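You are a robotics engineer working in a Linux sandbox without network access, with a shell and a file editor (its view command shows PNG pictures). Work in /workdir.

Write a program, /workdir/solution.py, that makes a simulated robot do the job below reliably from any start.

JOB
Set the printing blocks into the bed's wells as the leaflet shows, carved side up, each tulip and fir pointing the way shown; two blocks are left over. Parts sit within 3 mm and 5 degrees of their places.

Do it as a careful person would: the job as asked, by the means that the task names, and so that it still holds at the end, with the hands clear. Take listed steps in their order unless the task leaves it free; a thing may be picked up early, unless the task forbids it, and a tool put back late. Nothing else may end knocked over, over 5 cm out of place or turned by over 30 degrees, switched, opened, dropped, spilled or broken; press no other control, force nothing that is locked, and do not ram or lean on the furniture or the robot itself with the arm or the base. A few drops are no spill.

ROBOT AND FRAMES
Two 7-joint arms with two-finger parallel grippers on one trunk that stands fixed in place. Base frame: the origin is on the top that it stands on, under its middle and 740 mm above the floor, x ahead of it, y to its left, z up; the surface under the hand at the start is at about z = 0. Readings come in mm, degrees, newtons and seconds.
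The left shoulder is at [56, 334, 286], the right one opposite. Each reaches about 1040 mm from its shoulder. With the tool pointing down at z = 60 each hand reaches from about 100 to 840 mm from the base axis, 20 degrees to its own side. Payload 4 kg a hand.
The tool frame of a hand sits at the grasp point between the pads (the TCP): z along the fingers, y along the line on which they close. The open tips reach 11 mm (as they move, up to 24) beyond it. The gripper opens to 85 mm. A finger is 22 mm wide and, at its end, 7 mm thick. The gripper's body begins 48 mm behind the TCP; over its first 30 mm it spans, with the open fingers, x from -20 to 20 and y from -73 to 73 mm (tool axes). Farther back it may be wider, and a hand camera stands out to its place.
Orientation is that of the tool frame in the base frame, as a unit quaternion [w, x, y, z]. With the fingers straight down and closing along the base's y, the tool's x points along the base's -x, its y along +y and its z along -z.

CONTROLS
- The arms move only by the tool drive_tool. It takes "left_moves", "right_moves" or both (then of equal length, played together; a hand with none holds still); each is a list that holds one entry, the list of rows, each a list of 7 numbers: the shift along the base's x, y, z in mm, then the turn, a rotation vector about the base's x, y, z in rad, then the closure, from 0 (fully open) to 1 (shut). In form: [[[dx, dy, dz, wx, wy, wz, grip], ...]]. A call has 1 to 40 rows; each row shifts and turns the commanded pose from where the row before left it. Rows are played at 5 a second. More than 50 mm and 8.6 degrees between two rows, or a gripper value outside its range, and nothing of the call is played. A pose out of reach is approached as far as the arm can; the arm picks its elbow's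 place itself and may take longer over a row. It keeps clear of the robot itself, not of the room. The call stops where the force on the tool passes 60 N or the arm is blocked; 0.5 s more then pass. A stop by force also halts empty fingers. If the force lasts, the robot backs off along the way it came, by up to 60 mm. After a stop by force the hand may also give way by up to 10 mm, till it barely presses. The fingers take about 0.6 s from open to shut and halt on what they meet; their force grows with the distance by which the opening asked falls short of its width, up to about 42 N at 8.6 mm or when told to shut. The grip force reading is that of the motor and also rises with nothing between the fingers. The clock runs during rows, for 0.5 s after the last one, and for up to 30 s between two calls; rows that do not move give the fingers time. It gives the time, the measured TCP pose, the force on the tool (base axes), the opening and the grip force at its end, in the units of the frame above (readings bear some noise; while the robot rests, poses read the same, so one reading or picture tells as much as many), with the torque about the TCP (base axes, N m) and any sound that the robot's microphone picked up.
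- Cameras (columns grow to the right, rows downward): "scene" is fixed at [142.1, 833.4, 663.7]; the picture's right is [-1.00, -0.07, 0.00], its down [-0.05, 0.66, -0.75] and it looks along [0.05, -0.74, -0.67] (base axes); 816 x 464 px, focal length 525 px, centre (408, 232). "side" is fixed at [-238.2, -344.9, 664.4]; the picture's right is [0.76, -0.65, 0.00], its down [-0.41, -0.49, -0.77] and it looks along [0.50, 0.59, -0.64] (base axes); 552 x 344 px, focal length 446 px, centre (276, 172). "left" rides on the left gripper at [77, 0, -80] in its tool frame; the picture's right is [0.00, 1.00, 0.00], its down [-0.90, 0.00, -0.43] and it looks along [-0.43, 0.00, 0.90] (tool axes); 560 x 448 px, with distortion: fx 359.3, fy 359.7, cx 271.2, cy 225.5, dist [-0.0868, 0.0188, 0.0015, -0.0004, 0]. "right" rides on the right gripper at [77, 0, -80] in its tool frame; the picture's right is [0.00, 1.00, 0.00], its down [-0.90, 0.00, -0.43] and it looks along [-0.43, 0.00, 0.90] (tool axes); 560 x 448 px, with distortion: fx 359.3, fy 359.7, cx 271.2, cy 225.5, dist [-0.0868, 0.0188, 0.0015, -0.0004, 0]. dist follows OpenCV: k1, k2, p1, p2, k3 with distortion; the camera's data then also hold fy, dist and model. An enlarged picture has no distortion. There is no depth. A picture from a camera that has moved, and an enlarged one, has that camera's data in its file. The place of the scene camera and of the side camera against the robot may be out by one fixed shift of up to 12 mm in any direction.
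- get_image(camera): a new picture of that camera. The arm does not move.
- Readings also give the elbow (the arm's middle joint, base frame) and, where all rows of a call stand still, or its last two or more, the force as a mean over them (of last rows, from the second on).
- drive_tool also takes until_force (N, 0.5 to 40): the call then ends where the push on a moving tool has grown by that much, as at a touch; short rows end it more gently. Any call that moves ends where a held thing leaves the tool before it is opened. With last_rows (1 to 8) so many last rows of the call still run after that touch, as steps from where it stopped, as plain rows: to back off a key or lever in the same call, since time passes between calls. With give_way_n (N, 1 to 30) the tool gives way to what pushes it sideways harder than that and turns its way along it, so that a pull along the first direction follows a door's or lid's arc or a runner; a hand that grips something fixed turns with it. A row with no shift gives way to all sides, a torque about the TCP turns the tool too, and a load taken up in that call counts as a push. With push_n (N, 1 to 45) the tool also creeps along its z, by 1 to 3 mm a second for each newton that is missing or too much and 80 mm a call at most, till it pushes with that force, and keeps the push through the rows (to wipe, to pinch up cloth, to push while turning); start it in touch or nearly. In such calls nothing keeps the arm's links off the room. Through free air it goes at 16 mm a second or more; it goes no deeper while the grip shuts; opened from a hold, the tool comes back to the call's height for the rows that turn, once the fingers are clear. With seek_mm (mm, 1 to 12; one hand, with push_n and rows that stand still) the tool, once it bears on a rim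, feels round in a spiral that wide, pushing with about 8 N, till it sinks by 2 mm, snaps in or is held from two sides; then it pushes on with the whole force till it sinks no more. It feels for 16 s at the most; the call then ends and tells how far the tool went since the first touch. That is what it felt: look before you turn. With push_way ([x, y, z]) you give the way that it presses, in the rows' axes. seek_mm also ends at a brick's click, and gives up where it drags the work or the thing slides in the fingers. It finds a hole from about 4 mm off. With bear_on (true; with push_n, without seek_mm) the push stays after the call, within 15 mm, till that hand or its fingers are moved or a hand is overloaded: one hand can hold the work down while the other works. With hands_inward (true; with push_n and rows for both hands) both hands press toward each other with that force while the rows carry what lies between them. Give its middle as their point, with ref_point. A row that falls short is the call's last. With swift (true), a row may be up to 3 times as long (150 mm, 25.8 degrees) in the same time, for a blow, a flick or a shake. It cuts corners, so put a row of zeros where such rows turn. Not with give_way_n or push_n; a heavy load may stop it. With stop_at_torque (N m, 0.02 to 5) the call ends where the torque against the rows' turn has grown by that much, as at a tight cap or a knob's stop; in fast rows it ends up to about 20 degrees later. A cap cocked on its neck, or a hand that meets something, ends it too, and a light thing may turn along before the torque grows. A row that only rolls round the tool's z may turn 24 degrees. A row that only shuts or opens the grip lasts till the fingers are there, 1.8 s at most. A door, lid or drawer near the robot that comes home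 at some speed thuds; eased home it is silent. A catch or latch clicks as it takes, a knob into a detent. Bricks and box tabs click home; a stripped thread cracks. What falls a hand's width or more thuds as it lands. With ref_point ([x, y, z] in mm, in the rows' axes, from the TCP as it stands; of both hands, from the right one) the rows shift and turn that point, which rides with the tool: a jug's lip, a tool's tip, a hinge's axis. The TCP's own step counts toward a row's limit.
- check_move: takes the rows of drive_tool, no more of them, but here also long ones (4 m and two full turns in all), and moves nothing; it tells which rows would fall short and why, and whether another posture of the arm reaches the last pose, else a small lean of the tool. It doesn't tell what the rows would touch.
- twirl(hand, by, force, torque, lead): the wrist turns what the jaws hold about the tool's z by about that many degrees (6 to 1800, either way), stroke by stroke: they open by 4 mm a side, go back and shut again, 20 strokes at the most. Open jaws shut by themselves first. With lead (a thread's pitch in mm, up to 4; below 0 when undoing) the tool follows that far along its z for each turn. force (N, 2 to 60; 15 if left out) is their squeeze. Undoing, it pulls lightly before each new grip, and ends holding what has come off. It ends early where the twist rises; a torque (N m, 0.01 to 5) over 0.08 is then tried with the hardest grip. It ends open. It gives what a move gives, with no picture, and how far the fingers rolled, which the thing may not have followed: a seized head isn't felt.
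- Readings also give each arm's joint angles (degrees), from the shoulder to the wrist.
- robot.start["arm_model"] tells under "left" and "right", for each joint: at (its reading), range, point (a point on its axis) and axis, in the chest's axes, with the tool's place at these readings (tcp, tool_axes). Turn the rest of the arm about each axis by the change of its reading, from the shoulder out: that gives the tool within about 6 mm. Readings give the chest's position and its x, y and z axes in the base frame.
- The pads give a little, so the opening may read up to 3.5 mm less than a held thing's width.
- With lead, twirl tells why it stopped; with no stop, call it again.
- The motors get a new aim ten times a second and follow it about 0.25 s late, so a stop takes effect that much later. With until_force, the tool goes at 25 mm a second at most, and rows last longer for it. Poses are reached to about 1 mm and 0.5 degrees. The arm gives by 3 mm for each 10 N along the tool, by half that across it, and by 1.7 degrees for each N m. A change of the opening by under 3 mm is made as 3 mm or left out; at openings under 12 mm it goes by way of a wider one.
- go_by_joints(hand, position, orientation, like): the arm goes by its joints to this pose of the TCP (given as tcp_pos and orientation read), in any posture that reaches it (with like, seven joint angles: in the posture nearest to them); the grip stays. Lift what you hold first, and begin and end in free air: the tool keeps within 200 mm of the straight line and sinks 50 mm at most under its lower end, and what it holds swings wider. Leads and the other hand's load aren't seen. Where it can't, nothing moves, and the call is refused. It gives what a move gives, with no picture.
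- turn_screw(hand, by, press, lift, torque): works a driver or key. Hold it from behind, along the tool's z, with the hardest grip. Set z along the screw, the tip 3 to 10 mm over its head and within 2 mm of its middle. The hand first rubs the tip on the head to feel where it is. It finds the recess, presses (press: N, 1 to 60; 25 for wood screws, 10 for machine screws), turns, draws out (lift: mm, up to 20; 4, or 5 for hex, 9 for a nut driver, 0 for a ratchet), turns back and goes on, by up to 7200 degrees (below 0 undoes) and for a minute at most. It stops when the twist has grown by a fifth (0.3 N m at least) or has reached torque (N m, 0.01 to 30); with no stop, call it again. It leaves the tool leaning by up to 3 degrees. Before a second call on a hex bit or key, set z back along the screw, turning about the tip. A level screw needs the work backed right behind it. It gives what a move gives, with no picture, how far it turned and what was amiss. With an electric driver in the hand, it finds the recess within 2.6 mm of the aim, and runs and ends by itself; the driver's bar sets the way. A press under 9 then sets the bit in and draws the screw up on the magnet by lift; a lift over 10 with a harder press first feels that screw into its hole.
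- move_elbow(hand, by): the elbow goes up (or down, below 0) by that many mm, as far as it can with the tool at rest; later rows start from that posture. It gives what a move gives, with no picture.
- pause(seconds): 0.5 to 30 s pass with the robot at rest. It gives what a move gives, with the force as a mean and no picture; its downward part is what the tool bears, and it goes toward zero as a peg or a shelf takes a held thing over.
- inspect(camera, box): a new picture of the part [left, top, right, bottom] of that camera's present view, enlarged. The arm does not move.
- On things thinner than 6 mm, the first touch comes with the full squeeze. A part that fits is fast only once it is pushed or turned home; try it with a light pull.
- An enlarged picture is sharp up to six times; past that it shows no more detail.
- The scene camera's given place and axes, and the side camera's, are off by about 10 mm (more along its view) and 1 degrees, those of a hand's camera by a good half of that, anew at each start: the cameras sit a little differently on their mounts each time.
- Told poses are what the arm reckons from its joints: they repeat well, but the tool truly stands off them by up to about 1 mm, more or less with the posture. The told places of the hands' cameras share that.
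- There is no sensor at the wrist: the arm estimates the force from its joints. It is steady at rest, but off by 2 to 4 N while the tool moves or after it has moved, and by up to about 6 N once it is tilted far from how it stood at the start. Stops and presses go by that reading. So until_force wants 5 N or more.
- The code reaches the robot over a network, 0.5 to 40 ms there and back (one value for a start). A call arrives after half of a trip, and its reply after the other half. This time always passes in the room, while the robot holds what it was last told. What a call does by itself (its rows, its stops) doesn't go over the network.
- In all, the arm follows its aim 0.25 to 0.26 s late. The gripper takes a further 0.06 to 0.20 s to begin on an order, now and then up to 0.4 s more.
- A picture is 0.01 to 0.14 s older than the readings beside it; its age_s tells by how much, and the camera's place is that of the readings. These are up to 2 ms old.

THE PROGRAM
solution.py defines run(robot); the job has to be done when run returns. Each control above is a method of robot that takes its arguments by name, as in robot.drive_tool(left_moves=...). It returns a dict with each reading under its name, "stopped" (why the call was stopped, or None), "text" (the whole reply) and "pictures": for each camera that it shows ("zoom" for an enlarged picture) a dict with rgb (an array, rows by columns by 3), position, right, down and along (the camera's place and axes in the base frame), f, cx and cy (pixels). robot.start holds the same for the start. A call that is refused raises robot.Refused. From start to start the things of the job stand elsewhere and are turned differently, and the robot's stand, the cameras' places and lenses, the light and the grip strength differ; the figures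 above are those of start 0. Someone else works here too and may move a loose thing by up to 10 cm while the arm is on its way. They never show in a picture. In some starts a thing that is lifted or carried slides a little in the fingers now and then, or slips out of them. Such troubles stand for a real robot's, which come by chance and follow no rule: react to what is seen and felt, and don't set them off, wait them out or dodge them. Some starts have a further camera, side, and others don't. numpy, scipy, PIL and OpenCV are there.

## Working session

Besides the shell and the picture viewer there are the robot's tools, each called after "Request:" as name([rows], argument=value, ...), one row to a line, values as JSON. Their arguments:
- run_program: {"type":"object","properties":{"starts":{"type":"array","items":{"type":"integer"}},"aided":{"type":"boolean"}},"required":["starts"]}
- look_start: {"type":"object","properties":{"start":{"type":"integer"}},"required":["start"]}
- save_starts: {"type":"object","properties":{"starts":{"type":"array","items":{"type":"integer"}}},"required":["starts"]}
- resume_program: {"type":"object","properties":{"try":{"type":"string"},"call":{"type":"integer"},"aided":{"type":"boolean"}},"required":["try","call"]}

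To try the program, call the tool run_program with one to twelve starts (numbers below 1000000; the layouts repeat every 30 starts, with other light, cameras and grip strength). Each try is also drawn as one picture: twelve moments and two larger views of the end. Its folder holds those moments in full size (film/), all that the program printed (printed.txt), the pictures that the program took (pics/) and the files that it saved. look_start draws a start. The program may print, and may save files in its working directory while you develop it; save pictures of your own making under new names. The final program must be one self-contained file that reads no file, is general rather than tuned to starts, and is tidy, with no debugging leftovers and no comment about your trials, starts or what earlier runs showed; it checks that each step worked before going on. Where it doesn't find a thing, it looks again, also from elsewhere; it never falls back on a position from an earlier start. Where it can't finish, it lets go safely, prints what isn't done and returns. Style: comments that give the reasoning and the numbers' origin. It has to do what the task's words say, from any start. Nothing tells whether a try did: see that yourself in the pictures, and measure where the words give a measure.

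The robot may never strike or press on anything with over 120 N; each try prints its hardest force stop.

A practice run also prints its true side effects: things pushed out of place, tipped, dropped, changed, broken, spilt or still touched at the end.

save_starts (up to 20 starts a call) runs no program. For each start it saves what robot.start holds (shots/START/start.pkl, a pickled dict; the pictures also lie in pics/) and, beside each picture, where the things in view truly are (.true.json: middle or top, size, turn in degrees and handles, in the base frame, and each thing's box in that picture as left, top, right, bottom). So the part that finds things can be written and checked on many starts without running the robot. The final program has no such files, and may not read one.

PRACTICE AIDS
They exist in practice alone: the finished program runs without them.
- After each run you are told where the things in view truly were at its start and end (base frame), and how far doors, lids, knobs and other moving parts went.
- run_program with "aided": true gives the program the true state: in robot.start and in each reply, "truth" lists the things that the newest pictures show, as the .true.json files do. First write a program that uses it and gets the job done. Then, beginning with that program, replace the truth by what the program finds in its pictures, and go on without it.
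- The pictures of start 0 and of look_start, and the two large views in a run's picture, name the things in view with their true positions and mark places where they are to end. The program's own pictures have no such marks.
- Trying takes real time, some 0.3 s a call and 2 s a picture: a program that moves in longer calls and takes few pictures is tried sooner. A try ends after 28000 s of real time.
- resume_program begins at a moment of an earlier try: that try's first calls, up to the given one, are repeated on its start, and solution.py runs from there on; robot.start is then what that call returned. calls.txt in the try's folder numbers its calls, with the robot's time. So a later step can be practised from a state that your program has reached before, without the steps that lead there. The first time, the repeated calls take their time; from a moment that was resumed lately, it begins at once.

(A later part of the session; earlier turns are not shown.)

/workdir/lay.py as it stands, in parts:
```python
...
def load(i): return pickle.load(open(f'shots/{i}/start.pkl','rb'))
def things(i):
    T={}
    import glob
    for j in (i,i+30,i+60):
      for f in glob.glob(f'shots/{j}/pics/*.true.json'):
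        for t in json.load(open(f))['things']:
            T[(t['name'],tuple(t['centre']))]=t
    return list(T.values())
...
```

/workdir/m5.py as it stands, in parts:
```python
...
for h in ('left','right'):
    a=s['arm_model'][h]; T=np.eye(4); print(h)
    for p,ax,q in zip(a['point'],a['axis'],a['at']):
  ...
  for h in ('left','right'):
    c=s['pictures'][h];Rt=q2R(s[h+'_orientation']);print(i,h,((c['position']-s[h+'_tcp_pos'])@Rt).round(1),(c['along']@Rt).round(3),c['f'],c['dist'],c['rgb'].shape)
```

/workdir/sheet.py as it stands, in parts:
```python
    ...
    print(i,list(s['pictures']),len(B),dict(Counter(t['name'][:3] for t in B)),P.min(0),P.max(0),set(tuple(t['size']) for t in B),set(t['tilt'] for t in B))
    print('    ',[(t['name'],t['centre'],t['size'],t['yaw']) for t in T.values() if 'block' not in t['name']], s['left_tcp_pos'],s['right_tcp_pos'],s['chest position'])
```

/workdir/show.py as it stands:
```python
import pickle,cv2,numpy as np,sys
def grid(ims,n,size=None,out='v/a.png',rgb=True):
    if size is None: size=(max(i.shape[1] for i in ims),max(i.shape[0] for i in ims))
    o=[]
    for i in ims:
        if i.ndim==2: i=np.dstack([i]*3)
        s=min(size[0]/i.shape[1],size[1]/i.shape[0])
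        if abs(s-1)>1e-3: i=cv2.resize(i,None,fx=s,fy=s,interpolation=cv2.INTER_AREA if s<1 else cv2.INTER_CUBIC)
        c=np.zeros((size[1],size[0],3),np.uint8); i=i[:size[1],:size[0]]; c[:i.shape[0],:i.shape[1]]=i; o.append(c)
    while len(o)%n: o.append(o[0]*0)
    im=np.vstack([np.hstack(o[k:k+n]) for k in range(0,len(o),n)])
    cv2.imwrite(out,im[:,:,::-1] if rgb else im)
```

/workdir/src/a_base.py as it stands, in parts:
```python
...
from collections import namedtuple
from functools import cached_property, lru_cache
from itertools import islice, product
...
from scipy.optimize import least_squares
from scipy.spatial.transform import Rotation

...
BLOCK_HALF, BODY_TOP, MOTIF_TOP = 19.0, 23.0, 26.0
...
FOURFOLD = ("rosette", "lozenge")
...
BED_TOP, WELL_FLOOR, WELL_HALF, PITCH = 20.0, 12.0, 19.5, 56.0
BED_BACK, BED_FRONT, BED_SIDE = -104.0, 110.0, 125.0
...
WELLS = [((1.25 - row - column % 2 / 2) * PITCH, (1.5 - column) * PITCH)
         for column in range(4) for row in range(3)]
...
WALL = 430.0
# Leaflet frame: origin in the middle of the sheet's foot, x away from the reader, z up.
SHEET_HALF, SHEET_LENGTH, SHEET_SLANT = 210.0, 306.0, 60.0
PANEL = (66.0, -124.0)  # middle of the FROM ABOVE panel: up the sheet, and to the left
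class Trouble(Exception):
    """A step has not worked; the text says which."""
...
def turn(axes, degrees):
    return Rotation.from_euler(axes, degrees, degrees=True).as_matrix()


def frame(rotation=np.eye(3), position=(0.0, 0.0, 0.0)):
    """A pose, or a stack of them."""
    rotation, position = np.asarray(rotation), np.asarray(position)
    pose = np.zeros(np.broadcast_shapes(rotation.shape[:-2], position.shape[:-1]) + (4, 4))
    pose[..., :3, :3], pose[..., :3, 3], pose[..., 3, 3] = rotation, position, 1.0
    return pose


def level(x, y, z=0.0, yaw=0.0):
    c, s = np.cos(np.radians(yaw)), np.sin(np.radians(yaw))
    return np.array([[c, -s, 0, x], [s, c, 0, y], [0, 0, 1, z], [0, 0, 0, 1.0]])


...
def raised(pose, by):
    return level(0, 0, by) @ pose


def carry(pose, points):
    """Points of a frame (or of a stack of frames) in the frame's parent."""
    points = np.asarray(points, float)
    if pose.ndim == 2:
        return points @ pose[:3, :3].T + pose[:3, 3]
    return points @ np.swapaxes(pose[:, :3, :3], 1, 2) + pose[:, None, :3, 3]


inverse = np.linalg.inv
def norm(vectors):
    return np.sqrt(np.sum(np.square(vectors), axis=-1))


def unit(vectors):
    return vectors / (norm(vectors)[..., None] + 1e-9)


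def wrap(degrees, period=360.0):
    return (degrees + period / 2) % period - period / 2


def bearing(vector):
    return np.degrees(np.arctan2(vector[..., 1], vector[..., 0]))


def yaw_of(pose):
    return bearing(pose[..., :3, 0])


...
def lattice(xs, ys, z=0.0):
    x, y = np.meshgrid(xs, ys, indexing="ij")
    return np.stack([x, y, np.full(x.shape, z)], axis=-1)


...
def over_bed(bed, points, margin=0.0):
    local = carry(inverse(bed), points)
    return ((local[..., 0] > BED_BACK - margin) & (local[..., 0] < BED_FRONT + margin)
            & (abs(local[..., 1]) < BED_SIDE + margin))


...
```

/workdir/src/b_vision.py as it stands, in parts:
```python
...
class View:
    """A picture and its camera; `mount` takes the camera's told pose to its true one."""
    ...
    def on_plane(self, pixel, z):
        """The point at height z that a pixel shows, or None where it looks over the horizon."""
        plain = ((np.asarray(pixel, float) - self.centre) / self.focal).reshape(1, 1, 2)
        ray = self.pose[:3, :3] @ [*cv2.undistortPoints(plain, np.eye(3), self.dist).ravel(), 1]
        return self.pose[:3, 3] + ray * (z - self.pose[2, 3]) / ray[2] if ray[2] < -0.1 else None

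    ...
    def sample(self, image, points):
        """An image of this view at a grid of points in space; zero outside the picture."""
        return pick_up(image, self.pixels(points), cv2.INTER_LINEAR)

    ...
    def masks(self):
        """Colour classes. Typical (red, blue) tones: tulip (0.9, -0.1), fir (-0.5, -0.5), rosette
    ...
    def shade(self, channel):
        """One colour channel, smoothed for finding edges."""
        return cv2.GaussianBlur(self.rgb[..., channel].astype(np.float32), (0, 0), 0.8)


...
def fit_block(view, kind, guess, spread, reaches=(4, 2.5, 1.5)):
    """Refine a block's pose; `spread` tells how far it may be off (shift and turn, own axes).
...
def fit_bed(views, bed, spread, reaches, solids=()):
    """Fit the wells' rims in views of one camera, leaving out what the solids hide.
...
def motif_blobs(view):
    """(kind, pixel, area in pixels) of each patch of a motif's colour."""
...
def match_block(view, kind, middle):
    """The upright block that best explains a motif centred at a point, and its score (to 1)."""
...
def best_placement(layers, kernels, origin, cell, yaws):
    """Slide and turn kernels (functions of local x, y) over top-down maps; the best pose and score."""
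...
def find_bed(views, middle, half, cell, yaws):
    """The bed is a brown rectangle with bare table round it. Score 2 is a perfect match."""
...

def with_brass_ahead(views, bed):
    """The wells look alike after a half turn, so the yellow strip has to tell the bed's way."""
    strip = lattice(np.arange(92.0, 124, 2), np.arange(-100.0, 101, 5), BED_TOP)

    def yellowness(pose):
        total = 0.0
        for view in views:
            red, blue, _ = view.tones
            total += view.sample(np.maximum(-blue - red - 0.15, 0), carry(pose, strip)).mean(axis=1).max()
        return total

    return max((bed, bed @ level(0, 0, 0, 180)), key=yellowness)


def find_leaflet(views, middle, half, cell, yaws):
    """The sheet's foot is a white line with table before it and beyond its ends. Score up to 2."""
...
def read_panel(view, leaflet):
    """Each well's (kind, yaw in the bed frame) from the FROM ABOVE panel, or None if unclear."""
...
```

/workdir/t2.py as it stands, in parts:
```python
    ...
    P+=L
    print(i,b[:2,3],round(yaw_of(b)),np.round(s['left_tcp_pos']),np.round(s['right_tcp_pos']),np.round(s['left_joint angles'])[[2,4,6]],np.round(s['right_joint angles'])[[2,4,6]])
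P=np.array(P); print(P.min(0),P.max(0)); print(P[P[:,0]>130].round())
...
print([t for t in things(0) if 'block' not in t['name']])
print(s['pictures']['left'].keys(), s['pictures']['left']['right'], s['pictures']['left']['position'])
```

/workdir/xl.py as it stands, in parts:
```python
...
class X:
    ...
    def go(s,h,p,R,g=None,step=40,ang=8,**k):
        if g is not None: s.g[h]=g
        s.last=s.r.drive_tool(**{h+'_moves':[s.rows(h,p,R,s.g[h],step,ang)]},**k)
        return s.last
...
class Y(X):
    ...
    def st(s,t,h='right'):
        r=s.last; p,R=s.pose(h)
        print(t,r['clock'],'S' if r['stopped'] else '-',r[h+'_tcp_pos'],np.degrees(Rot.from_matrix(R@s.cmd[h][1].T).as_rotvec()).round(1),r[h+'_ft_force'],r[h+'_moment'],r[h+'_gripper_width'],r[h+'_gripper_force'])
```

```bash
cd /workdir && cat > src/c_arm.py <<'E'
# ---- The robot and what it has to keep clear of ----

# Link lengths from robot.start["arm_model"].
UPPER_ARM, FOREARM, WRIST_TO_TCP = 420.8, 314.3, 309.5
# The elbow's range lets the wrist be 244 to 735 mm from the shoulder; some reserve is kept.
NEAREST, FARTHEST = 252.0, 724.0
# The fingers' ends lie this far beyond the TCP on a block (measured by touch), and are this wide.
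FINGER_TIP, FINGER_WIDTH = 22.3, 22.0
# The hand as balls (x, y, z, radius) in the tool frame. The first rows are fingers and load.
HAND = np.array([
    (0, 0, 14, 20), (0, 28, 9, 14), (0, -28, 9, 14), (0, 32, -15, 17), (0, -32, -15, 17),
    (0, 42, -45, 24), (0, -42, -45, 24), (0, 30, -75, 28), (0, -30, -75, 28),  # linkage
    (0, 0, -100, 40), (0, 0, -135, 42), (0, 0, -180, 40), (0, 0, -225, 46), (0, 0, -268, 52),
    (0, 0, -310, 55),  # gripper body and wrist
    (80, 0, -97, 22), (55, 24, -151, 33), (55, -24, -151, 33), (-42, 0, -97, 24),  # camera, boxes
], float)
FINGER_BALLS = 5
# Balls along the forearm and the upper arm, as shares of the way from the elbow.
FOREARM_BALLS, UPPER_ARM_BALLS = np.linspace(0, 0.8, 5), np.linspace(0.15, 0.75, 5)
RADII = np.concatenate([HAND[:, 3], [62, 55, 50, 48, 48], np.full(5, 52)])
# Rods (start, end, radius): the foot, plate, pole and head of the mast between the arms.
MAST = [((0, 0, 0), (0, 0, 40), 50), ((-82, 0, 90), (42, 0, 90), 34),
        ((0, 0, 100), (-165, 0, 880), 17), ((-200, 0, 920), (-150, 0, 920), 70)]
# The tool pointing straight down with its camera toward +x.
DOWN = np.diag([1.0, -1.0, -1.0])
# Largest row, a little under the limits of drive_tool (mm, degrees).
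ROW_SHIFT, ROW_TURN = 44.0, 7.6


class Dropped(Trouble):
    """The block has left the fingers."""


def from_rods(points, rods):
    """Distance of points from the nearest rod's surface."""
    gaps = []
    for start, end, radius in rods:
        offset, line = points - start, np.subtract(end, start)
        share = np.clip(offset @ line / (line @ line), 0, 1)
        gaps.append(norm(offset - share[..., None] * line) - radius)
    return np.min(gaps, axis=0)


def from_balls(balls, others):
    """Least gap between each arm posture in `balls` and any posture in `others`."""
    others, radii = others.reshape(-1, 3), np.resize(RADII, others.size // 3)
    squares = np.sum(balls ** 2, axis=-1)[..., None] + np.sum(others ** 2, axis=-1) - 2 * balls @ others.T
    return ((np.sqrt(np.maximum(squares, 0)) - radii).min(axis=-1) - RADII).min(axis=-1)


class Room:
    """The bed, the leaflet and the wall, as far as they are known."""

    def __init__(self, bed, leaflet):
        self.bed, self.leaflet = bed, leaflet
        self.margin = 45.0  # the fixed cameras place the leaflet only to about 35 mm

    def from_leaflet(self, points):
        """Distance from the wedge of the sheet and its prop; never more than the true one."""
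        x, y, z = np.moveaxis(carry(inverse(self.leaflet), points), -1, 0)
        sin, cos = np.sin(np.radians(SHEET_SLANT)), np.cos(np.radians(SHEET_SLANT))
        side_view = np.maximum.reduce([z * cos - x * sin, -x, x - LEAFLET_DEPTH, z - SHEET_LENGTH * sin])
        beyond_end = abs(y) - SHEET_HALF
        return np.where((side_view > 0) & (beyond_end > 0), np.hypot(side_view, beyond_end),
                        np.maximum(side_view, beyond_end))

    def leaflet_corners(self):
        top = carry(frame(turn("y", -SHEET_SLANT)), (SHEET_LENGTH, 0, 0))
        return carry(self.leaflet, [(x, y, z) for x, _, z in ((0, 0, 0), top, (LEAFLET_DEPTH, 0, 0))
                                    for y in (-SHEET_HALF, SHEET_HALF)])

    def gaps(self, balls):
        """For each ball of an arm: the room left sideways, and above what lies on the table."""
        depth = carry(inverse(self.bed), balls)[..., 0]
        # Along the wall stand cops and ledgers, up to 150 mm high.
        back = np.maximum(WALL - 110 - depth, balls[..., 2] - 170)
        around = np.minimum.reduce([self.from_leaflet(balls) - self.margin, WALL - depth, back])
        floor = MOTIF_TOP + WELL_FLOOR * over_bed(self.bed, balls, RADII)
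        return around - RADII, balls[..., 2] - RADII - floor - 4


def paced(poses, stride=1.0):
    """Rows (shift, turn) that follow a chain of poses, speeding up and slowing down gently."""
    rotations = Rotation.from_matrix(poses[:, :3, :3])
    turns = np.degrees((rotations[1:] * rotations[:-1].inv()).magnitude())
    needs = np.maximum(norm(np.diff(poses[:, :3, 3], axis=0)) / ROW_SHIFT, turns / ROW_TURN) / stride
    clock = np.cumsum([0, *(needs + 1e-6)])
    count = int(np.ceil(clock[-1])) + 2
    speed = np.minimum(np.minimum(np.arange(count), np.arange(count)[::-1]) + 1, 3)
    ticks = np.minimum(np.cumsum([0, *speed]) * clock[-1] / speed.sum(), clock[-1])
    places = np.column_stack([np.interp(ticks, clock, values) for values in poses[:, :3, 3].T])
    turned = Slerp(clock, rotations)(ticks)
    return np.column_stack([np.diff(places, axis=0), (turned[1:] * turned[:-1].inv()).as_rotvec()])


class Arm:
    """One arm: its reach, its routes, its gripper and its camera.

    Routes are planned in states (azimuth and radius of the wrist about the shoulder, height of the
    TCP, spin of the camera from outward, lean, roll). A straight line between two states keeps the
    wrist in reach and the last joint off its stop, which lies at a spin of 180 degrees.
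    """

    def __init__(self, robot, name, readings, room):
        self.robot, self.name, self.readings, self.room = robot, name, readings, room
        self.other = None
        joints = np.add(robot.start["arm_model"][name]["point"], robot.start["chest position"])
        self.shoulder = np.array([*joints[0, :2], joints[1, 2]])
        self.column = [(self.shoulder * [1, 1, 0], self.shoulder, 46),
                       (self.shoulder - [0, 0, 25], self.shoulder + [0, 0, 15], 62)]
        # The camera's told place on the tool, and the correction that calibration finds for it.
        self.eye = inverse(self.pose) @ View(robot.start["pictures"][name]).told
        self.mount = np.eye(4)
        self.closure, self.loaded = 0.0, False
        self.dice = np.random.default_rng(0)

    def reading(self, key):
        return self.readings[f"{self.name}_{key}"]

    @property
    def pose(self):
        rotation = Rotation.from_quat(np.roll(self.reading("orientation"), -1))
        return frame(rotation.as_matrix(), self.reading("tcp_pos"))

    # -- Model --

    def states_of(self, poses):
        wrist = carry(poses, [(0, 0, -WRIST_TO_TCP)])[:, 0] - self.shoulder
        heading, lean, roll = Rotation.from_matrix(poses[:, :3, :3] @ DOWN).as_euler("ZYX", degrees=True).T
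        return np.column_stack([bearing(wrist), norm(wrist[:, :2]), poses[:, 2, 3],
                                wrap(heading - bearing(wrist)), lean, roll])

    def poses_of(self, states):
        azimuth, radius, height, spin, lean, roll = states.T
        rotations = turn("ZYX", np.column_stack([azimuth + spin, lean, roll])) @ DOWN
        outward = np.column_stack([np.cos(np.radians(azimuth)), np.sin(np.radians(azimuth))])
        places = self.shoulder[:2] + radius[:, None] * outward + WRIST_TO_TCP * rotations[:, :2, 2]
        return frame(rotations, np.column_stack([places, height]))

    def joints_at(self, poses):
        """Wrist and elbow, with the elbow at its highest."""
        wrist = carry(poses, [(0, 0, -WRIST_TO_TCP)])[:, 0]
        span, line = norm(wrist - self.shoulder)[:, None], unit(wrist - self.shoulder)
        along = (UPPER_ARM ** 2 - FOREARM ** 2 + span ** 2) / (2 * span)
        up = unit([0, 0, 1] - line * line[:, 2:])
        return wrist, self.shoulder + along * line + np.sqrt(np.maximum(UPPER_ARM ** 2 - along ** 2, 0)) * up

    def balls(self, poses, elbow=None):
        wrist, highest = self.joints_at(poses)
        elbow = (highest if elbow is None else np.array([elbow]))[:, None]
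        return np.concatenate([carry(poses, HAND[:, :3]),
                               elbow + FOREARM_BALLS[:, None] * (wrist[:, None] - elbow),
                               elbow + UPPER_ARM_BALLS[:, None] * (self.shoulder - elbow)], axis=1)

    def present_balls(self):
        return self.balls(self.pose[None], self.reading("elbow"))

    def slack(self, poses, working=False):
        """For each pose, the least room (mm or degrees) left to a limit of the arm or an obstacle.

        While `working`, the fingers may be down among the blocks.
        """
        balls = self.balls(poses)
        around, above = self.room.gaps(balls)
        body = from_rods(balls, MAST + self.other.column) - RADII - 6
        own = from_rods(balls[:, :len(HAND)], self.column) - HAND[:, 3] - 6
        wrist, elbow = self.joints_at(poses)
        span = norm(wrist - self.shoulder)
        bend = np.degrees(np.arccos(np.clip(np.sum(unit(wrist - elbow) * poses[:, :3, 2], axis=1), -1, 1)))
        return np.min([around.min(axis=1), above[:, FINGER_BALLS * working:].min(axis=1), body.min(axis=1),
                       own.min(axis=1), span - NEAREST, FARTHEST - span, 110 - bend,
                       165 - abs(bearing(wrist - self.shoulder))], axis=0)

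    def can_take(self, poses, working=False):
        """Which poses are free and leave the last joint (range 175 degrees) some reserve."""
        wrist, elbow = self.joints_at(poses)
        sideways = unit(np.cross([0, 0, 1], wrist - self.shoulder))
        # The wrist bends about the normal of forearm and tool; a straight wrist may bend any way.
        hinge = np.cross(unit(wrist - elbow), poses[:, :3, 2])
        hinge = hinge * np.sign(np.sum(hinge * sideways, axis=1))[:, None] + 0.1 * sideways
        twist = bearing(-np.einsum("nij,ni->nj", poses[:, :3, 1::-1], hinge))
        return (self.slack(poses, working) > 0) & (abs(twist) < 160) & (abs(self.states_of(poses)[:, 3]) < 160)

    def effort(self, starts, goals):
        """About how many rows lie between poses."""
        one, other = self.states_of(starts), self.states_of(goals)
        heading = abs(other[:, 0] + other[:, 3] - one[:, 0] - one[:, 3])
        return np.maximum(norm(goals[:, :3, 3] - starts[:, :3, 3]) / ROW_SHIFT, heading / ROW_TURN)

    def routes(self, start, goal, avoid=None):
        """Chains of free poses: the direct one, then ever wider random detours, short ones first."""
        ends = self.states_of(np.array([start, goal]))
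        share = np.linspace(0, 1, 20, endpoint=False)[:, None]
        for width in (0, 0.15, 0.3, 0.6, 1, 1, 1.5, 1.5):
            count = 40 if width else 1
            vias = ends[0] + np.sort(self.dice.random((count, 2, 1)), axis=1) * (ends[1] - ends[0])
            detours = self.dice.normal(size=(count, 2, 6)) * width * [12, 90, 150, 40, 15, 0]
            detours[..., 2] = abs(detours[..., 2])
            knots = np.concatenate([np.tile(ends[0], (count, 1, 1)), vias + detours,
                                    np.tile(ends[1], (count, 1, 1))], axis=1)
            states = (knots[:, :-1, None] + share * np.diff(knots, axis=1)[:, :, None]).reshape(count, -1, 6)
            states = np.concatenate([states, knots[:, -1:]], axis=1)
            poses = self.poses_of(states.reshape(-1, 6))
            slack = self.slack(poses)
            if avoid is not None:
                slack = np.minimum(slack, from_balls(self.balls(poses), avoid) - 25)
            poses, slack = poses.reshape(count, -1, 4, 4), slack.reshape(count, -1)
            # Where the arm stands too near to something, it may leave as long as it gets no nearer.
            least = np.minimum(slack[:, :1] - 1, 0) * np.linspace(2, 0, slack.shape[1]).clip(0, 1)
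            free = np.all((slack >= least - 1) & (abs(states[..., 3]) <= max(165, abs(ends[0, 3]))), axis=1)
            yield from sorted(poses[free], key=lambda route: self.effort(route[:-1], route[1:]).sum())[:2]

    # -- Moves --

    def call(self, control, **arguments):
        reply = getattr(self.robot, control)(**arguments)
        self.readings.update(reply)
        if self.loaded and self.reading("gripper_width") < 30:
            self.loaded = False
            raise Dropped("the block slipped out of the fingers")
        return reply

    def moves(self, rows):
        return {f"{self.name}_moves": [[[*map(float, row), float(self.closure)] for row in rows]]}

    def allows(self, poses):
        """Ask the robot, which knows its own limits best, whether it can follow these poses."""
        chain = np.array([self.pose, *poses])
        rows = paced(chain, max(1.0, len(paced(chain)) / 36))
        try:
            return "fall short" not in self.robot.check_move(**self.moves(rows))["text"]
        except self.robot.Refused:
            return False

    def follow(self, poses, **options):
        """Drive from the measured pose through poses; False if a stop ended the move."""
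        rows = paced(np.array([self.pose, *poses]))
        for part in np.array_split(rows, -(-len(rows) // 40)):
            if self.call("drive_tool", **self.moves(part), **options)["stopped"]:
                return False
        return True

    def is_at(self, goal):
        error = inverse(goal) @ self.pose
        return norm(error[:3, 3]) < 6 and Rotation.from_matrix(error[:3, :3]).magnitude() < np.radians(3)

    def travel(self, goal, then=(), yielding=False):
        """Go to a pose through free air, by a route from which the poses `then` can follow.

        The other arm makes way, unless this one is `yielding` to it.
        """
        for attempt in range(3):
            if attempt == 2:
                self.untangle()
            self.lift_elbow(20 if attempt else 70)
            avoid = self.other.present_balls() if yielding else None
            for route in islice(self.routes(self.pose, goal, avoid), 5):
                chain = np.array([*route, *then])
                if (yielding or self.other.make_way(self.balls(chain[::-3]))) and self.allows(chain):
                    self.follow(route)
                    if self.is_at(goal):
                        return
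                    break
        raise Trouble(f"the {self.name} arm found no way")

    def make_way(self, swept):
        """Park clear of the postures that the other arm is about to take; False if there's no place."""
        if from_balls(self.present_balls(), swept)[0] > 40:
            return True
        parks = self.poses_of(np.array(list(product(range(-150, 151, 15), (300, 450), (250, 450), [0], [0], [0])), float))
        parks = parks[self.slack(parks) > 10]
        gaps = from_balls(self.balls(parks), swept)
        # Far from the bed is best, as the other arm keeps coming back to it.
        merit = (np.minimum(gaps, 200) + 0.3 * norm(parks[:, :2, 3] - self.room.bed[:2, 3])
                 - 2 * self.effort(self.pose[None], parks))
        for index in [index for index in np.argsort(-merit) if gaps[index] > 50][:12:3]:
            with suppress(Trouble):
                self.travel(parks[index], yielding=True)
                return True
        return False

    def lift_elbow(self, tolerance):
        """The elbow drifts sideways over many moves; routes are planned with it on top."""
        highest = self.joints_at(self.pose[None])[1][0]
        if norm(highest - self.reading("elbow")) > tolerance + 25:  # the joints' offsets make up 25 mm
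            with suppress(self.robot.Refused):
                self.call("move_elbow", hand=self.name, by=float(highest[2] - self.reading("elbow")[2] + 10))

    def untangle(self):
        """Bring back the plain posture after the wrist has flipped or wound up."""
        joints = self.reading("joint angles")
        safe = raised(self.pose, max(0.0, 150 - self.pose[2, 3]))
        if abs(joints[4]) < 90 or self.slack(safe[None])[0] < 0 or not self.follow([safe]):
            return
        like = [*joints[:4], wrap(joints[4] + 180), -joints[5], wrap(joints[6] + 180)]
        with suppress(self.robot.Refused):
            self.call("go_by_joints", hand=self.name, position=self.reading("tcp_pos"),
                      orientation=self.reading("orientation"), like=[float(angle) for angle in like])

    def open_to(self, opening):
        self.closure, self.loaded = 1 - opening / 85, False
        self.call("drive_tool", **self.moves(np.zeros((1, 6))))

    def grip(self):
        """Shut the fingers; True if they hold a block (its width may read 3.5 mm short)."""
        self.open_to(0)
        self.loaded = 33 < self.reading("gripper_width") < 41
        return self.loaded

    # -- Camera --

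    def look(self, box=None):
        if box is None:
            return View(self.robot.get_image(camera=self.name)["pictures"][self.name], self.mount)
        return View(self.robot.inspect(camera=self.name, box=box)["pictures"]["zoom"], self.mount)

    def tool_in(self, view):
        """The tool's pose at the moment of a picture."""
        return view.told @ inverse(self.eye)

    def in_sight(self, eyes, point):
        """From which eyes neither the robot's trunk nor the leaflet hides a point."""
        rays = eyes[:, None] + np.linspace(0, 0.9, 20)[:, None] * (point - eyes[:, None])
        trunk = from_rods(rays, MAST + self.column + self.other.column)
        return np.minimum(trunk, self.room.from_leaflet(rays)).min(axis=1) > 8

    def viewpoints(self, point, distance, headings, leans):
        """Free tool poses that show a point a little above the middle, where no finger hides it."""
        rotations = turn("ZY", list(product(headings, leans))) @ DOWN
        aim = carry(self.eye, distance * unit(np.array([0, -0.15, 1])))
        poses = frame(rotations, point - rotations @ aim)
        return poses[self.can_take(poses) & self.in_sight((poses @ self.eye)[:, :3, 3], point)]


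E
python - <<'E'
import re
s=open('/workdir/src/a_base.py').read()
s=s.replace("from functools import","from contextlib import suppress\nfrom functools import").replace("import Rotation","import Rotation, Slerp")
s=s.replace("SHEET_HALF, SHEET_LENGTH, SHEET_SLANT = 210.0, 306.0, 60.0","SHEET_HALF, SHEET_LENGTH, SHEET_SLANT, LEAFLET_DEPTH = 210.0, 306.0, 60.0, 193.0")
s=s.replace("""    return Rotation.from_euler(axes, degrees, degrees=True).as_matrix()""","""    return Rotation.from_euler(axes, degrees, degrees=True).as_matrix()""")
open('/workdir/src/a_base.py','w').write(s)
E
cat > t3.py <<'E'
import pickle,time
exec(open('src/a_base.py').read()+open('src/b_vision.py').read()+open('src/c_arm.py').read())
import scipy; print(scipy.__version__, np.__version__)
L=pickle.load(open('runs/004_start0/log.pkl','rb'))
from lay import load,things
s=load(0)
V=[View(p) for n,p in s['pictures'].items()]
bed=level(305.16,150.15,0,-.55)
# offline checks of the untested vision parts
m=np.load('m.npy'); print(m)
print([t for t,_ in L])
E
python t3.py
```

```text
1.16.1 2.3.5
[-2.65229727e+00 -3.24903983e+00 -3.40035651e-01  1.79539741e-01
 -2.82406187e-01  4.68677062e-01  3.05157461e+02  1.50145426e+02
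  1.86650845e+01 -5.50690417e-01]
['leaf', 'leafz', 'bed', 'bed', 'bed', 'bed', 'bed', 'bed', 'bed', 'bed', 'tulip', 'tulipz', 'ros', 'rosz', 'fir', 'firz', 'tulipo', 'tulipoz', 'roso', 'rosoz', 'firo', 'firoz']
```

```bash
cd /workdir && ls src && cat > t3.py <<'E'
import pickle,time
exec(open('src/a_base.py').read()+open('src/b_vision.py').read()+open('src/c_arm.py').read())
L=pickle.load(open('runs/004_start0/log.pkl','rb'))
from lay import load,things
from show import grid
np.set_printoptions(precision=2,suppress=True,linewidth=150)
pic=lambda r:list(r['pictures'].values())[0]
B=[pic(r) for t,r in L if t=='bed']
for b in B: print(np.round(b['position']),np.round(b['along'],2),round(bearing(np.array(b['right']))))
for sel in ([0,1,2],[0,3,5],[1,4,6],range(8)):
    V=[View(B[i]) for i in sel]; t=time.time()
    bed,sc=find_bed(V[:1],(300,140),200,2,np.arange(-12,13,1.)); print('coarse',bed[:2,3],yaw_of(bed),sc,time.time()-t)
    bed,mount,n=fit_bed(V,bed,[6,6,2,5,5,5,1,1,1],(12,8,5,3,2))
    print(list(sel),bed[:2,3],yaw_of(bed),mount[:3,3],Rotation.from_matrix(mount[:3,:3]).as_rotvec(degrees=True),n,time.time()-t)
T=[t for t in things(0) if 'block' in t['name']]
for tag,r in L:
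    if tag.endswith('z'): continue
    v=View(pic(r),mount); t=time.time(); out=[]
    for kind,px,area in motif_blobs(v):
        p=v.on_plane(px,24.5)
        if p is None: continue
        d=norm(p-v.pose[:3,3]); mm=area*d**3/(v.pose[2,3]-24.5)/v.focal[0]**2
        pose,sc=match_block(v,kind,p)
        if sc<.5: out.append((kind,'rej',round(mm),round(sc,2))); continue
        pose,share=fit_block(v,kind,pose,[3,3,.3,.2,.2,5])
        tt=min(T,key=lambda t:norm(np.array(t['centre'][:2])-pose[:2,3]))
        print('  ',tag,kind,round(d),round(mm),'%.2f %.2f'%(sc,share),pose[:2,3]-tt['centre'][:2],'%.1f'%wrap(yaw_of(pose)-tt['yaw']-90,90 if kind in FOURFOLD else 360),tt['name'][:3])
    print(tag,len(out),out[:6],'%.2f'%(time.time()-t))
lf=level(561,45,0,-10)@level(-96,0)
for tag,r in L[:2]:
    t=time.time(); print(read_panel(View(pic(r),mount),lf),time.time()-t)
E
python t3.py 2>&1 | cut -c1-220 | head -120
```

```text
a_base.py
b_vision.py
c_arm.py
[252. 144. 279.] [ 0.43  0.   -0.9 ] 90
[234. 145. 210.] [ 0.43  0.   -0.9 ] 90
[246.  91. 280.] [ 0.31  0.3  -0.9 ] 135
[290.  84. 280.] [ 0.    0.43 -0.9 ] 180
[246. 198. 280.] [ 0.31 -0.3  -0.9 ] 45
[290. 207. 281.] [-0.   -0.43 -0.9 ] 0
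[334. 185. 280.] [-0.3 -0.3 -0.9] -45
[325. 145. 301.] [ 0.1  0.  -1. ] 90
coarse [320. 154.] 0.0 1.5753763 0.4127364158630371
[0, 1, 2] [325.89 149.85] -0.45512419855782715 [-3.11 -2.03 -1.16] [ 0.34 -0.17  0.35] 326 0.8586990833282471
coarse [320. 154.] 0.0 1.5753763 0.5520355701446533
[0, 3, 5] [325.89 149.29] -1.9126867971963892 [-1.39 -2.63 -1.43] [ 0.25 -0.87  1.69] 345 0.9124999046325684
coarse [310. 154.] 0.0 1.4337964 0.5495660305023193
[1, 4, 6] [305.15 150.13] -0.35580613615071666 [-2.9  -2.78 -1.33] [ 0.16 -0.19  0.29] 966 0.679572582244873
coarse [320. 154.] 0.0 1.5753763 0.34679222106933594
[0, 1, 2, 3, 4, 5, 6, 7] [325.96 149.9 ] -0.733415474934405 [-2.37 -2.55 -1.31] [ 0.24 -0.36  0.62] 852 0.807896614074707
   leaf tulip 279 73 0.63 0.17 [125.18  10.86] -18.6 ros
   leaf tulip 277 72 0.63 0.12 [119.42 -38.15] 157.9 ros
   leaf tulip 384 135 0.62 0.15 [ 156.73 -168.  ] -24.6 tul
   leaf tulip 308 101 0.69 0.07 [150.98  46.45] -106.1 fir
   leaf tulip 368 184 0.79 0.32 [238.91  13.57] -123.9 ros
   leaf tulip 509 400 0.68 0.15 [ 288.77 -114.95] -93.7 tul
   leaf fir 240 637 0.98 0.99 [-0.77  1.65] -0.3 fir
   leaf fir 333 210 0.75 0.23 [176.25  15.4 ] 161.1 fir
   leaf fir 330 198 0.75 0.21 [195.6  -26.08] -123.6 ros
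   leaf fir 377 292 0.74 0.38 [228.42 101.08] 63.3 ros
   leaf rosette 216 351 0.61 0.15 [4.51 0.42] 20.1 ros
   leaf rosette 434 350 0.53 0.22 [ 212.11 -145.01] -5.3 tul
leaf 26 [('tulip', 'rej', 122, 0.0), ('tulip', 'rej', 167, 0.0), ('tulip', 'rej', 1926, 0.0), ('tulip', 'rej', 2158, np.float32(0.4)), ('tulip', 'rej', 4397, np.float32(0.38)), ('tulip', 'rej', 4808, 0.0)] 0.59
   bed tulip 345 442 0.98 1.00 [ 2.64 -1.09] -0.3 tul
   bed tulip 389 91 0.60 0.14 [121.21  -4.94] -8.9 ros
   bed tulip 458 184 0.66 0.38 [146.14  20.42] 71.5 fir
   bed tulip 384 98 0.65 0.22 [166.67 105.19] 153.4 ros
   bed tulip 418 151 0.71 0.27 [205.93  72.02] -29.9 ros
   bed tulip 413 79 0.50 0.40 [ 182.03 -139.65] 99.1 tul
   bed fir 421 193 0.61 0.11 [132.55  65.28] 83.5 fir
   bed fir 466 298 0.66 0.14 [180.71  35.48] 171.4 fir
   bed fir 404 182 0.66 0.19 [199.03 124.87] -41.5 ros
   bed fir 440 271 0.74 0.19 [215.97  40.07] 34.7 ros
   bed fir 443 265 0.74 0.43 [246.1  103.85] -48.6 ros
   bed rosette 309 831 0.96 0.95 [-2.44  0.69] -0.5 ros
   bed rosette 329 755 0.95 0.93 [-2.52 -0.61] -1.0 ros
   bed rosette 393 489 0.64 0.14 [ 6.88 -4.92] 17.1 ros
   bed rosette 429 240 0.50 0.18 [231.83 144.39] 34.8 ros
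   bed lozenge 321 910 0.95 0.86 [2.67 0.07] -0.8 loz
bed 17 [('tulip', 'rej', 117, 0.0), ('tulip', 'rej', 46, np.float32(0.34)), ('tulip', 'rej', 102, 0.0), ('tulip', 'rej', 68, np.float32(0.4)), ('tulip', 'rej', 46, np.float32(0.48)), ('fir', 'rej', 118, np.float32(0.49))
   bed tulip 306 608 0.96 0.97 [ 2.69 -1.01] -0.5 tul
   bed fir 344 230 0.66 0.20 [144.    74.41] -101.5 ros
   bed rosette 284 432 0.58 0.14 [-0.03  3.44] 18.5 ros
bed 6 [('tulip', 'rej', 21, np.float32(0.35)), ('fir', 'rej', 88, 0.0), ('rosette', 'rej', 56, 0.0), ('rosette', 'rej', 67, np.float32(0.35)), ('rosette', 'rej', 35, 0.0), ('lozenge', 'rej', 58, 0.0)] 0.11
   bed tulip 380 128 0.65 0.15 [168.18 110.47] 157.7 ros
   bed tulip 412 212 0.77 0.41 [208.5   93.58] 148.6 ros
   bed tulip 378 366 0.97 1.00 [ 2.76 -1.39] -1.1 tul
   bed tulip 487 325 0.80 0.35 [ 260.63 -202.22] 164.9 tul
   bed fir 442 338 0.75 0.25 [248.04 121.62] -41.6 ros
   bed rosette 306 988 0.96 0.80 [-2.43 -0.79] -1.0 ros
   bed rosette 375 880 0.93 0.66 [2.58 2.09] -1.3 ros
   bed rosette 435 718 0.92 1.00 [ 3.32 -1.61] -1.1 ros
   bed lozenge 353 362 0.64 0.65 [ 2.6  -0.35] -1.5 loz
bed 9 [('tulip', 'rej', 106, 0.0), ('fir', 'rej', 159, 0.0), ('fir', 'rej', 228, 0.0), ('fir', 'rej', 702, 0.0), ('rosette', 'rej', 61, 0.0), ('rosette', 'rej', 145, 0.0)] 0.26
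   bed tulip 368 353 0.94 0.85 [ 2.75 -0.43] -0.6 tul
   bed fir 472 509 0.81 0.18 [ 2.13 -4.67] -95.0 fir
   bed rosette 391 635 0.93 1.00 [2.05 3.03] -1.3 ros
   bed rosette 425 711 0.93 0.97 [ 3.51 -0.38] -1.2 ros
   bed lozenge 358 618 0.93 0.89 [2.33 0.72] -0.8 loz
   bed lozenge 412 715 0.93 0.94 [3.14 0.58] -0.5 loz
bed 2 [('tulip', 'rej', 16, np.float32(0.31)), ('lozenge', 'rej', 252, np.float32(0.19))] 0.16
   bed tulip 373 474 0.97 1.00 [-3.17  1.26] -0.9 tul
   bed tulip 419 103 0.52 0.23 [ 179.92 -152.79] 100.1 tul
   bed tulip 440 507 0.95 0.98 [-3.84  0.04] -0.5 tul
   bed tulip 408 107 0.66 0.15 [169.04  96.34] 141.7 ros
   bed tulip 424 86 0.60 0.17 [123.81  -8.36] 1.8 ros
   bed tulip 447 168 0.70 0.28 [206.27  60.57] -38.4 ros
   bed tulip 456 89 0.58 0.39 [108.07  45.13] -101.8 fir
   bed fir 425 210 0.66 0.20 [192.59 110.35] 82.5 ros
   bed fir 475 296 0.76 0.29 [218.96  20.25] 38.0 ros
   bed fir 462 165 0.61 0.17 [133.62  58.69] 83.2 fir
   bed rosette 343 541 0.81 0.70 [-2.65  0.7 ] -0.7 ros
   bed rosette 366 608 0.94 1.00 [-2.7  -0.57] -1.1 ros
bed 15 [('tulip', 'rej', 595, 0.0), ('tulip', 'rej', 62, np.float32(0.38)), ('tulip', 'rej', 80, np.float32(0.39)), ('fir', 'rej', 220, 0.0), ('fir', 'rej', 43, np.float32(0.35)), ('fir', 'rej', 97, np.float32(0.45))] 0.
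   bed tulip 387 370 0.98 1.00 [-2.73  1.41] -1.0 tul
   bed tulip 504 244 0.71 0.27 [201.45  29.83] 163.4 fir
   bed tulip 450 394 0.95 1.00 [-3.58  0.34] -0.5 tul
   bed fir 425 251 0.74 0.23 [0.94 3.23] 12.2 fir
   bed fir 446 602 0.98 1.00 [-3.37 -0.23] 0.0 fir
   bed rosette 349 562 0.95 1.00 [-2.43  0.9 ] -0.5 ros
   bed rosette 362 599 0.94 1.00 [-2.49 -0.4 ] -1.1 ros
bed 6 [('tulip', 'rej', 150, 0.0), ('fir', 'rej', 142, 0.0), ('rosette', 'rej', 199, 0.0), ('rosette', 'rej', 227, 0.0), ('rosette', 'rej', 34, np.float32(0.25)), ('lozenge', 'rej', 175, np.float32(0.21))] 0.20
   bed tulip 383 361 0.97 1.00 [-2.67  1.36] -1.1 tul
   bed fir 423 714 0.94 0.55 [-3.29 -0.45] -0.2 fir
   bed fir 376 509 0.99 1.00 [-1.69  1.82] -0.9 fir
   bed fir 430 595 0.98 0.98 [-2.44  2.48] -0.3 fir
   bed rosette 342 728 0.95 1.00 [-2.35 -0.55] -1.1 ros
   bed rosette 338 609 0.95 1.00 [-2.22  0.8 ] -0.5 ros
bed 1 [('lozenge', 'rej', 96, np.float32(0.14))] 0.13
   bed tulip 365 342 0.76 0.20 [-4.32  7.94] 83.1 tul
   bed tulip 339 438 0.99 1.00 [ 2.7  -1.41] -0.1 tul
   bed tulip 366 80 0.55 0.20 [116.88  -2.56] -44.1 ros
   bed tulip 347 99 0.63 0.29 [157.51 100.3 ] 80.3 ros
   bed fir 340 113 0.52 0.18 [131.72  75.35] -91.9 ros
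   bed rosette 375 1147 0.95 0.70 [3.21 1.63] -1.2 ros
   bed rosette 328 750 0.96 0.98 [-2.25  0.48] -0.5 ros
   bed rosette 333 730 0.96 0.93 [-2.13 -0.82] -1.1 ros
   bed lozenge 336 787 0.95 0.89 [ 2.77 -0.31] -0.8 loz
bed 15 [('tulip', 'rej', 45, np.float32(0.41)), ('tulip', 'rej', 43, np.float32(0.38)), ('tulip', 'rej', 94, 0.0), ('tulip', 'rej', 63, np.float32(0.47)), ('fir', 'rej', 177, 0.0), ('fir', 'rej', 29, np.float32(0.3))] 0.
   tulip tulip 203 255 0.99 1.00 [0.28 0.37] -1.0 tul
   tulip tulip 222 272 0.84 0.80 [-0.03 -1.28] -0.2 tul
   tulip fir 217 480 1.00 0.97 [0.43 1.08] -0.2 fir
   tulip fir 224 512 0.99 0.97 [1.19 0.62] -0.9 fir
   tulip rosette 221 609 0.97 0.98 [ 0.81 -0.2 ] -0.3 ros
tulip 2 [('rosette', 'rej', 21, np.float32(0.26)), ('rosette', 'rej', 12, 0.0)] 0.12
   ros tulip 218 323 0.99 1.00 [-0.68  1.03] -1.2 tul
   ros tulip 242 416 0.98 0.98 [-1.03 -0.71] -0.5 tul
   ros fir 252 161 0.58 0.07 [6.21 4.53] 35.1 fir
   ros fir 248 341 0.66 0.15 [-3.92 -3.87] -0.8 fir
   ros rosette 203 424 0.98 0.89 [0.05 0.56] -0.4 ros
   ros rosette 215 561 0.98 0.88 [-0.01 -0.64] -1.0 ros
ros 1 [('fir', 'rej', 94, np.float32(0.5))] 0.18
   fir tulip 227 364 0.99 1.00 [0.08 0.79] -0.3 tul
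   fir tulip 244 76 0.56 0.07 [116.91 -36.98] 46.7 ros
```

```bash
cd /workdir && python - <<'E'
s=open('src/b_vision.py').read()
old=s[s.index("def with_brass_ahead"):]
new='''def find_wells(view, bed):
    """Place a roughly known bed to about 2 mm by the dark-to-bright steps at its wells' rims."""
    steps = np.arange(-190.0, 191, 2)
    grid = lattice(bed[0, 3] + steps, bed[1, 3] + steps, BED_TOP)
    light = np.log(view.sample(view.shade(0), grid) + 8)
    brown = cv2.erode(view.sample(view.masks["brown"], grid), np.ones((3, 3), np.uint8))
    contrast = np.clip(light - cv2.GaussianBlur(light, (0, 0), 2), -0.1, 0.1) * brown

    def rims(x, y):
        outside = np.min([np.maximum(abs(x - u), abs(y - v)) for u, v in WELLS], axis=0) - WELL_HALF
        return np.sign(outside) * (abs(outside) < 4)

    def board(x, y):
        # A slight pull toward the brown board rules out a match that is off by a whole well.
        return 0.005 * ((x > BED_BACK) & (x < -BED_BACK) & (abs(y) < BED_SIDE))

    return best_placement([contrast, brown - view.sample(view.masks["table"], grid)], [rims, board],
                          grid[0, 0, :2], 2, yaw_of(bed) + np.arange(-12, 13, 1.5))[0]


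'''
s=s.replace(old,new+old)
open('src/b_vision.py','w').write(s)
E
cat > t3.py <<'E'
import pickle,time
exec(open('src/a_base.py').read()+open('src/b_vision.py').read()+open('src/c_arm.py').read())
L=pickle.load(open('runs/004_start0/log.pkl','rb'))
from lay import load,things
from show import grid
np.set_printoptions(precision=2,suppress=True,linewidth=150)
pic=lambda r:list(r['pictures'].values())[0]
B=[pic(r) for t,r in L if t=='bed']
for b in B:
    t=time.time(); bed=find_wells(View(b),level(325,135,0,6)); print(bed[:2,3],yaw_of(bed),time.time()-t)
for sel in ([0,1,2],[0,3,5],[1,4,6],[2,6,7],range(8)):
    V=[View(B[i]) for i in sel]; t=time.time()
    bed=find_wells(V[0],level(325,135,0,6))
    bed,mount,n=fit_bed(V,bed,[6,6,2,5,5,5,1,1,1],(12,8,5,3,2))
    print(list(sel),bed[:2,3],yaw_of(bed),mount[:3,3],Rotation.from_matrix(mount[:3,:3]).as_rotvec(degrees=True),n,time.time()-t)
np.save('mount0.npy',mount); np.save('bed0.npy',bed)
T=[t for t in things(0) if 'block' in t['name']]
E=[]
for tag,r in L:
    if tag.endswith('z'): continue
    v=View(pic(r),mount); t=time.time(); out=[]
    for kind,px,area in motif_blobs(v):
        p=v.on_plane(px,24.5)
        if p is None: continue
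        pose,sc=match_block(v,kind,p)
        if sc<.7: continue
        pose,share=fit_block(v,kind,pose,[3,3,.3,.2,.2,5])
        tt=min(T,key=lambda t:norm(np.array(t['centre'][:2])-pose[:2,3]))
        if share>.5: E.append([*(pose[:2,3]-tt['centre'][:2]),wrap(yaw_of(pose)-tt['yaw']-90,90 if kind in FOURFOLD else 360),sc,share])
E=np.array(E); print(len(E),E.mean(0),E.std(0),abs(E).max(0),E.min(0))
lf=level(561,45,0,-10)@level(-96,0)
for tag,r in L[:2]:
    t=time.time(); print(read_panel(View(pic(r),mount),lf),time.time()-t)
V=[View(b,mount) for b in B]+[View(pic(L[0][1]),mount)]
for sel in ([0],[2],[4],[0,2,4],[0,3,5],[8],[0,2,4,8]):
    l,sc=find_leaflet([V[i] for i in sel],carry(bed,(190,0,0))[:2],450,5,yaw_of(bed)+np.arange(-24,25,2)); e=inverse(lf)@l; print(sel,e[:2,3],yaw_of(e),sc)
grid([pic(L[0][1])['rgb'],pic(L[1][1])['rgb'],B[0]['rgb'],B[3]['rgb']],2,(560,448))
E
python t3.py 2>&1 | cut -c1-300
```

```text
[309. 153.] 8.881784197001252e-16 0.5217020511627197
[309. 153.] 8.881784197001252e-16 0.422313928604126
[305. 155.] 8.881784197001252e-16 0.4253370761871338
[301. 155.] 8.881784197001252e-16 0.4246785640716553
[311. 149.] 8.881784197001252e-16 0.4216151237487793
[309. 145.] 8.881784197001252e-16 0.42235565185546875
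[305. 145.] 8.881784197001252e-16 0.30790162086486816
[309. 155.] 8.881784197001252e-16 0.27717161178588867
[0, 1, 2] [305.19 150.08] -0.5141721232194636 [-2.77 -2.64 -1.32] [ 0.19 -0.25  0.44] 981 0.3769207000732422
[0, 3, 5] [305.07 150.09] -1.5676935454111804 [-2.17 -2.98 -1.41] [ 0.17 -0.61  1.4 ] 941 0.38190555572509766
[1, 4, 6] [305.14 150.14] -0.34002495392897764 [-2.92 -2.77 -1.33] [ 0.16 -0.18  0.27] 966 0.38979434967041016
[2, 6, 7] [305.42 149.87] -1.388256599693497 [-2.34 -2.56 -1.51] [ 0.23 -0.51  1.28] 961 0.41181492805480957
[0, 1, 2, 3, 4, 5, 6, 7] [305.16 150.14] -0.5869217919847842 [-2.56 -2.59 -1.37] [ 0.22 -0.3   0.5 ] 2490 0.5571351051330566
60 [-0.06  0.31 -0.58  0.96  0.94] [1.79 0.91 0.37 0.03 0.1 ] [3.12 3.01 1.15 1.   1.  ] [-3.12 -1.22 -1.15  0.81  0.59]
[('tulip', 0), ('rosette', 0), ('tulip', 180), ('fir', 90), ('fir', 270), ('rosette', 0), ('rosette', 0), ('tulip', 270), ('tulip', 90), ('fir', 180), ('rosette', 0), ('fir', 0)] 0.0847315788269043
[('tulip', 0), ('rosette', 0), ('tulip', 180), ('fir', 90), ('fir', 270), ('rosette', 0), ('rosette', 0), ('tulip', 270), ('tulip', 90), ('fir', 180), ('rosette', 0), ('fir', 0)] 0.07883524894714355
[0] [2.5  7.07] -0.5869217919847841 1.7033789
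[2] [ 3.08 32.56] -0.5869217919847841 1.2984196
[4] [3.37 2.14] -0.5869217919847841 1.7899139
[0, 2, 4] [2.5  7.07] -0.5869217919847841 1.8070145
[0, 3, 5] [2.5  7.07] -0.5869217919847841 1.6614761
[8] [ 4.24 -2.78] -0.5869217919847841 1.3632305
[0, 2, 4, 8] [3.37 2.14] -0.5869217919847841 1.8325093
```

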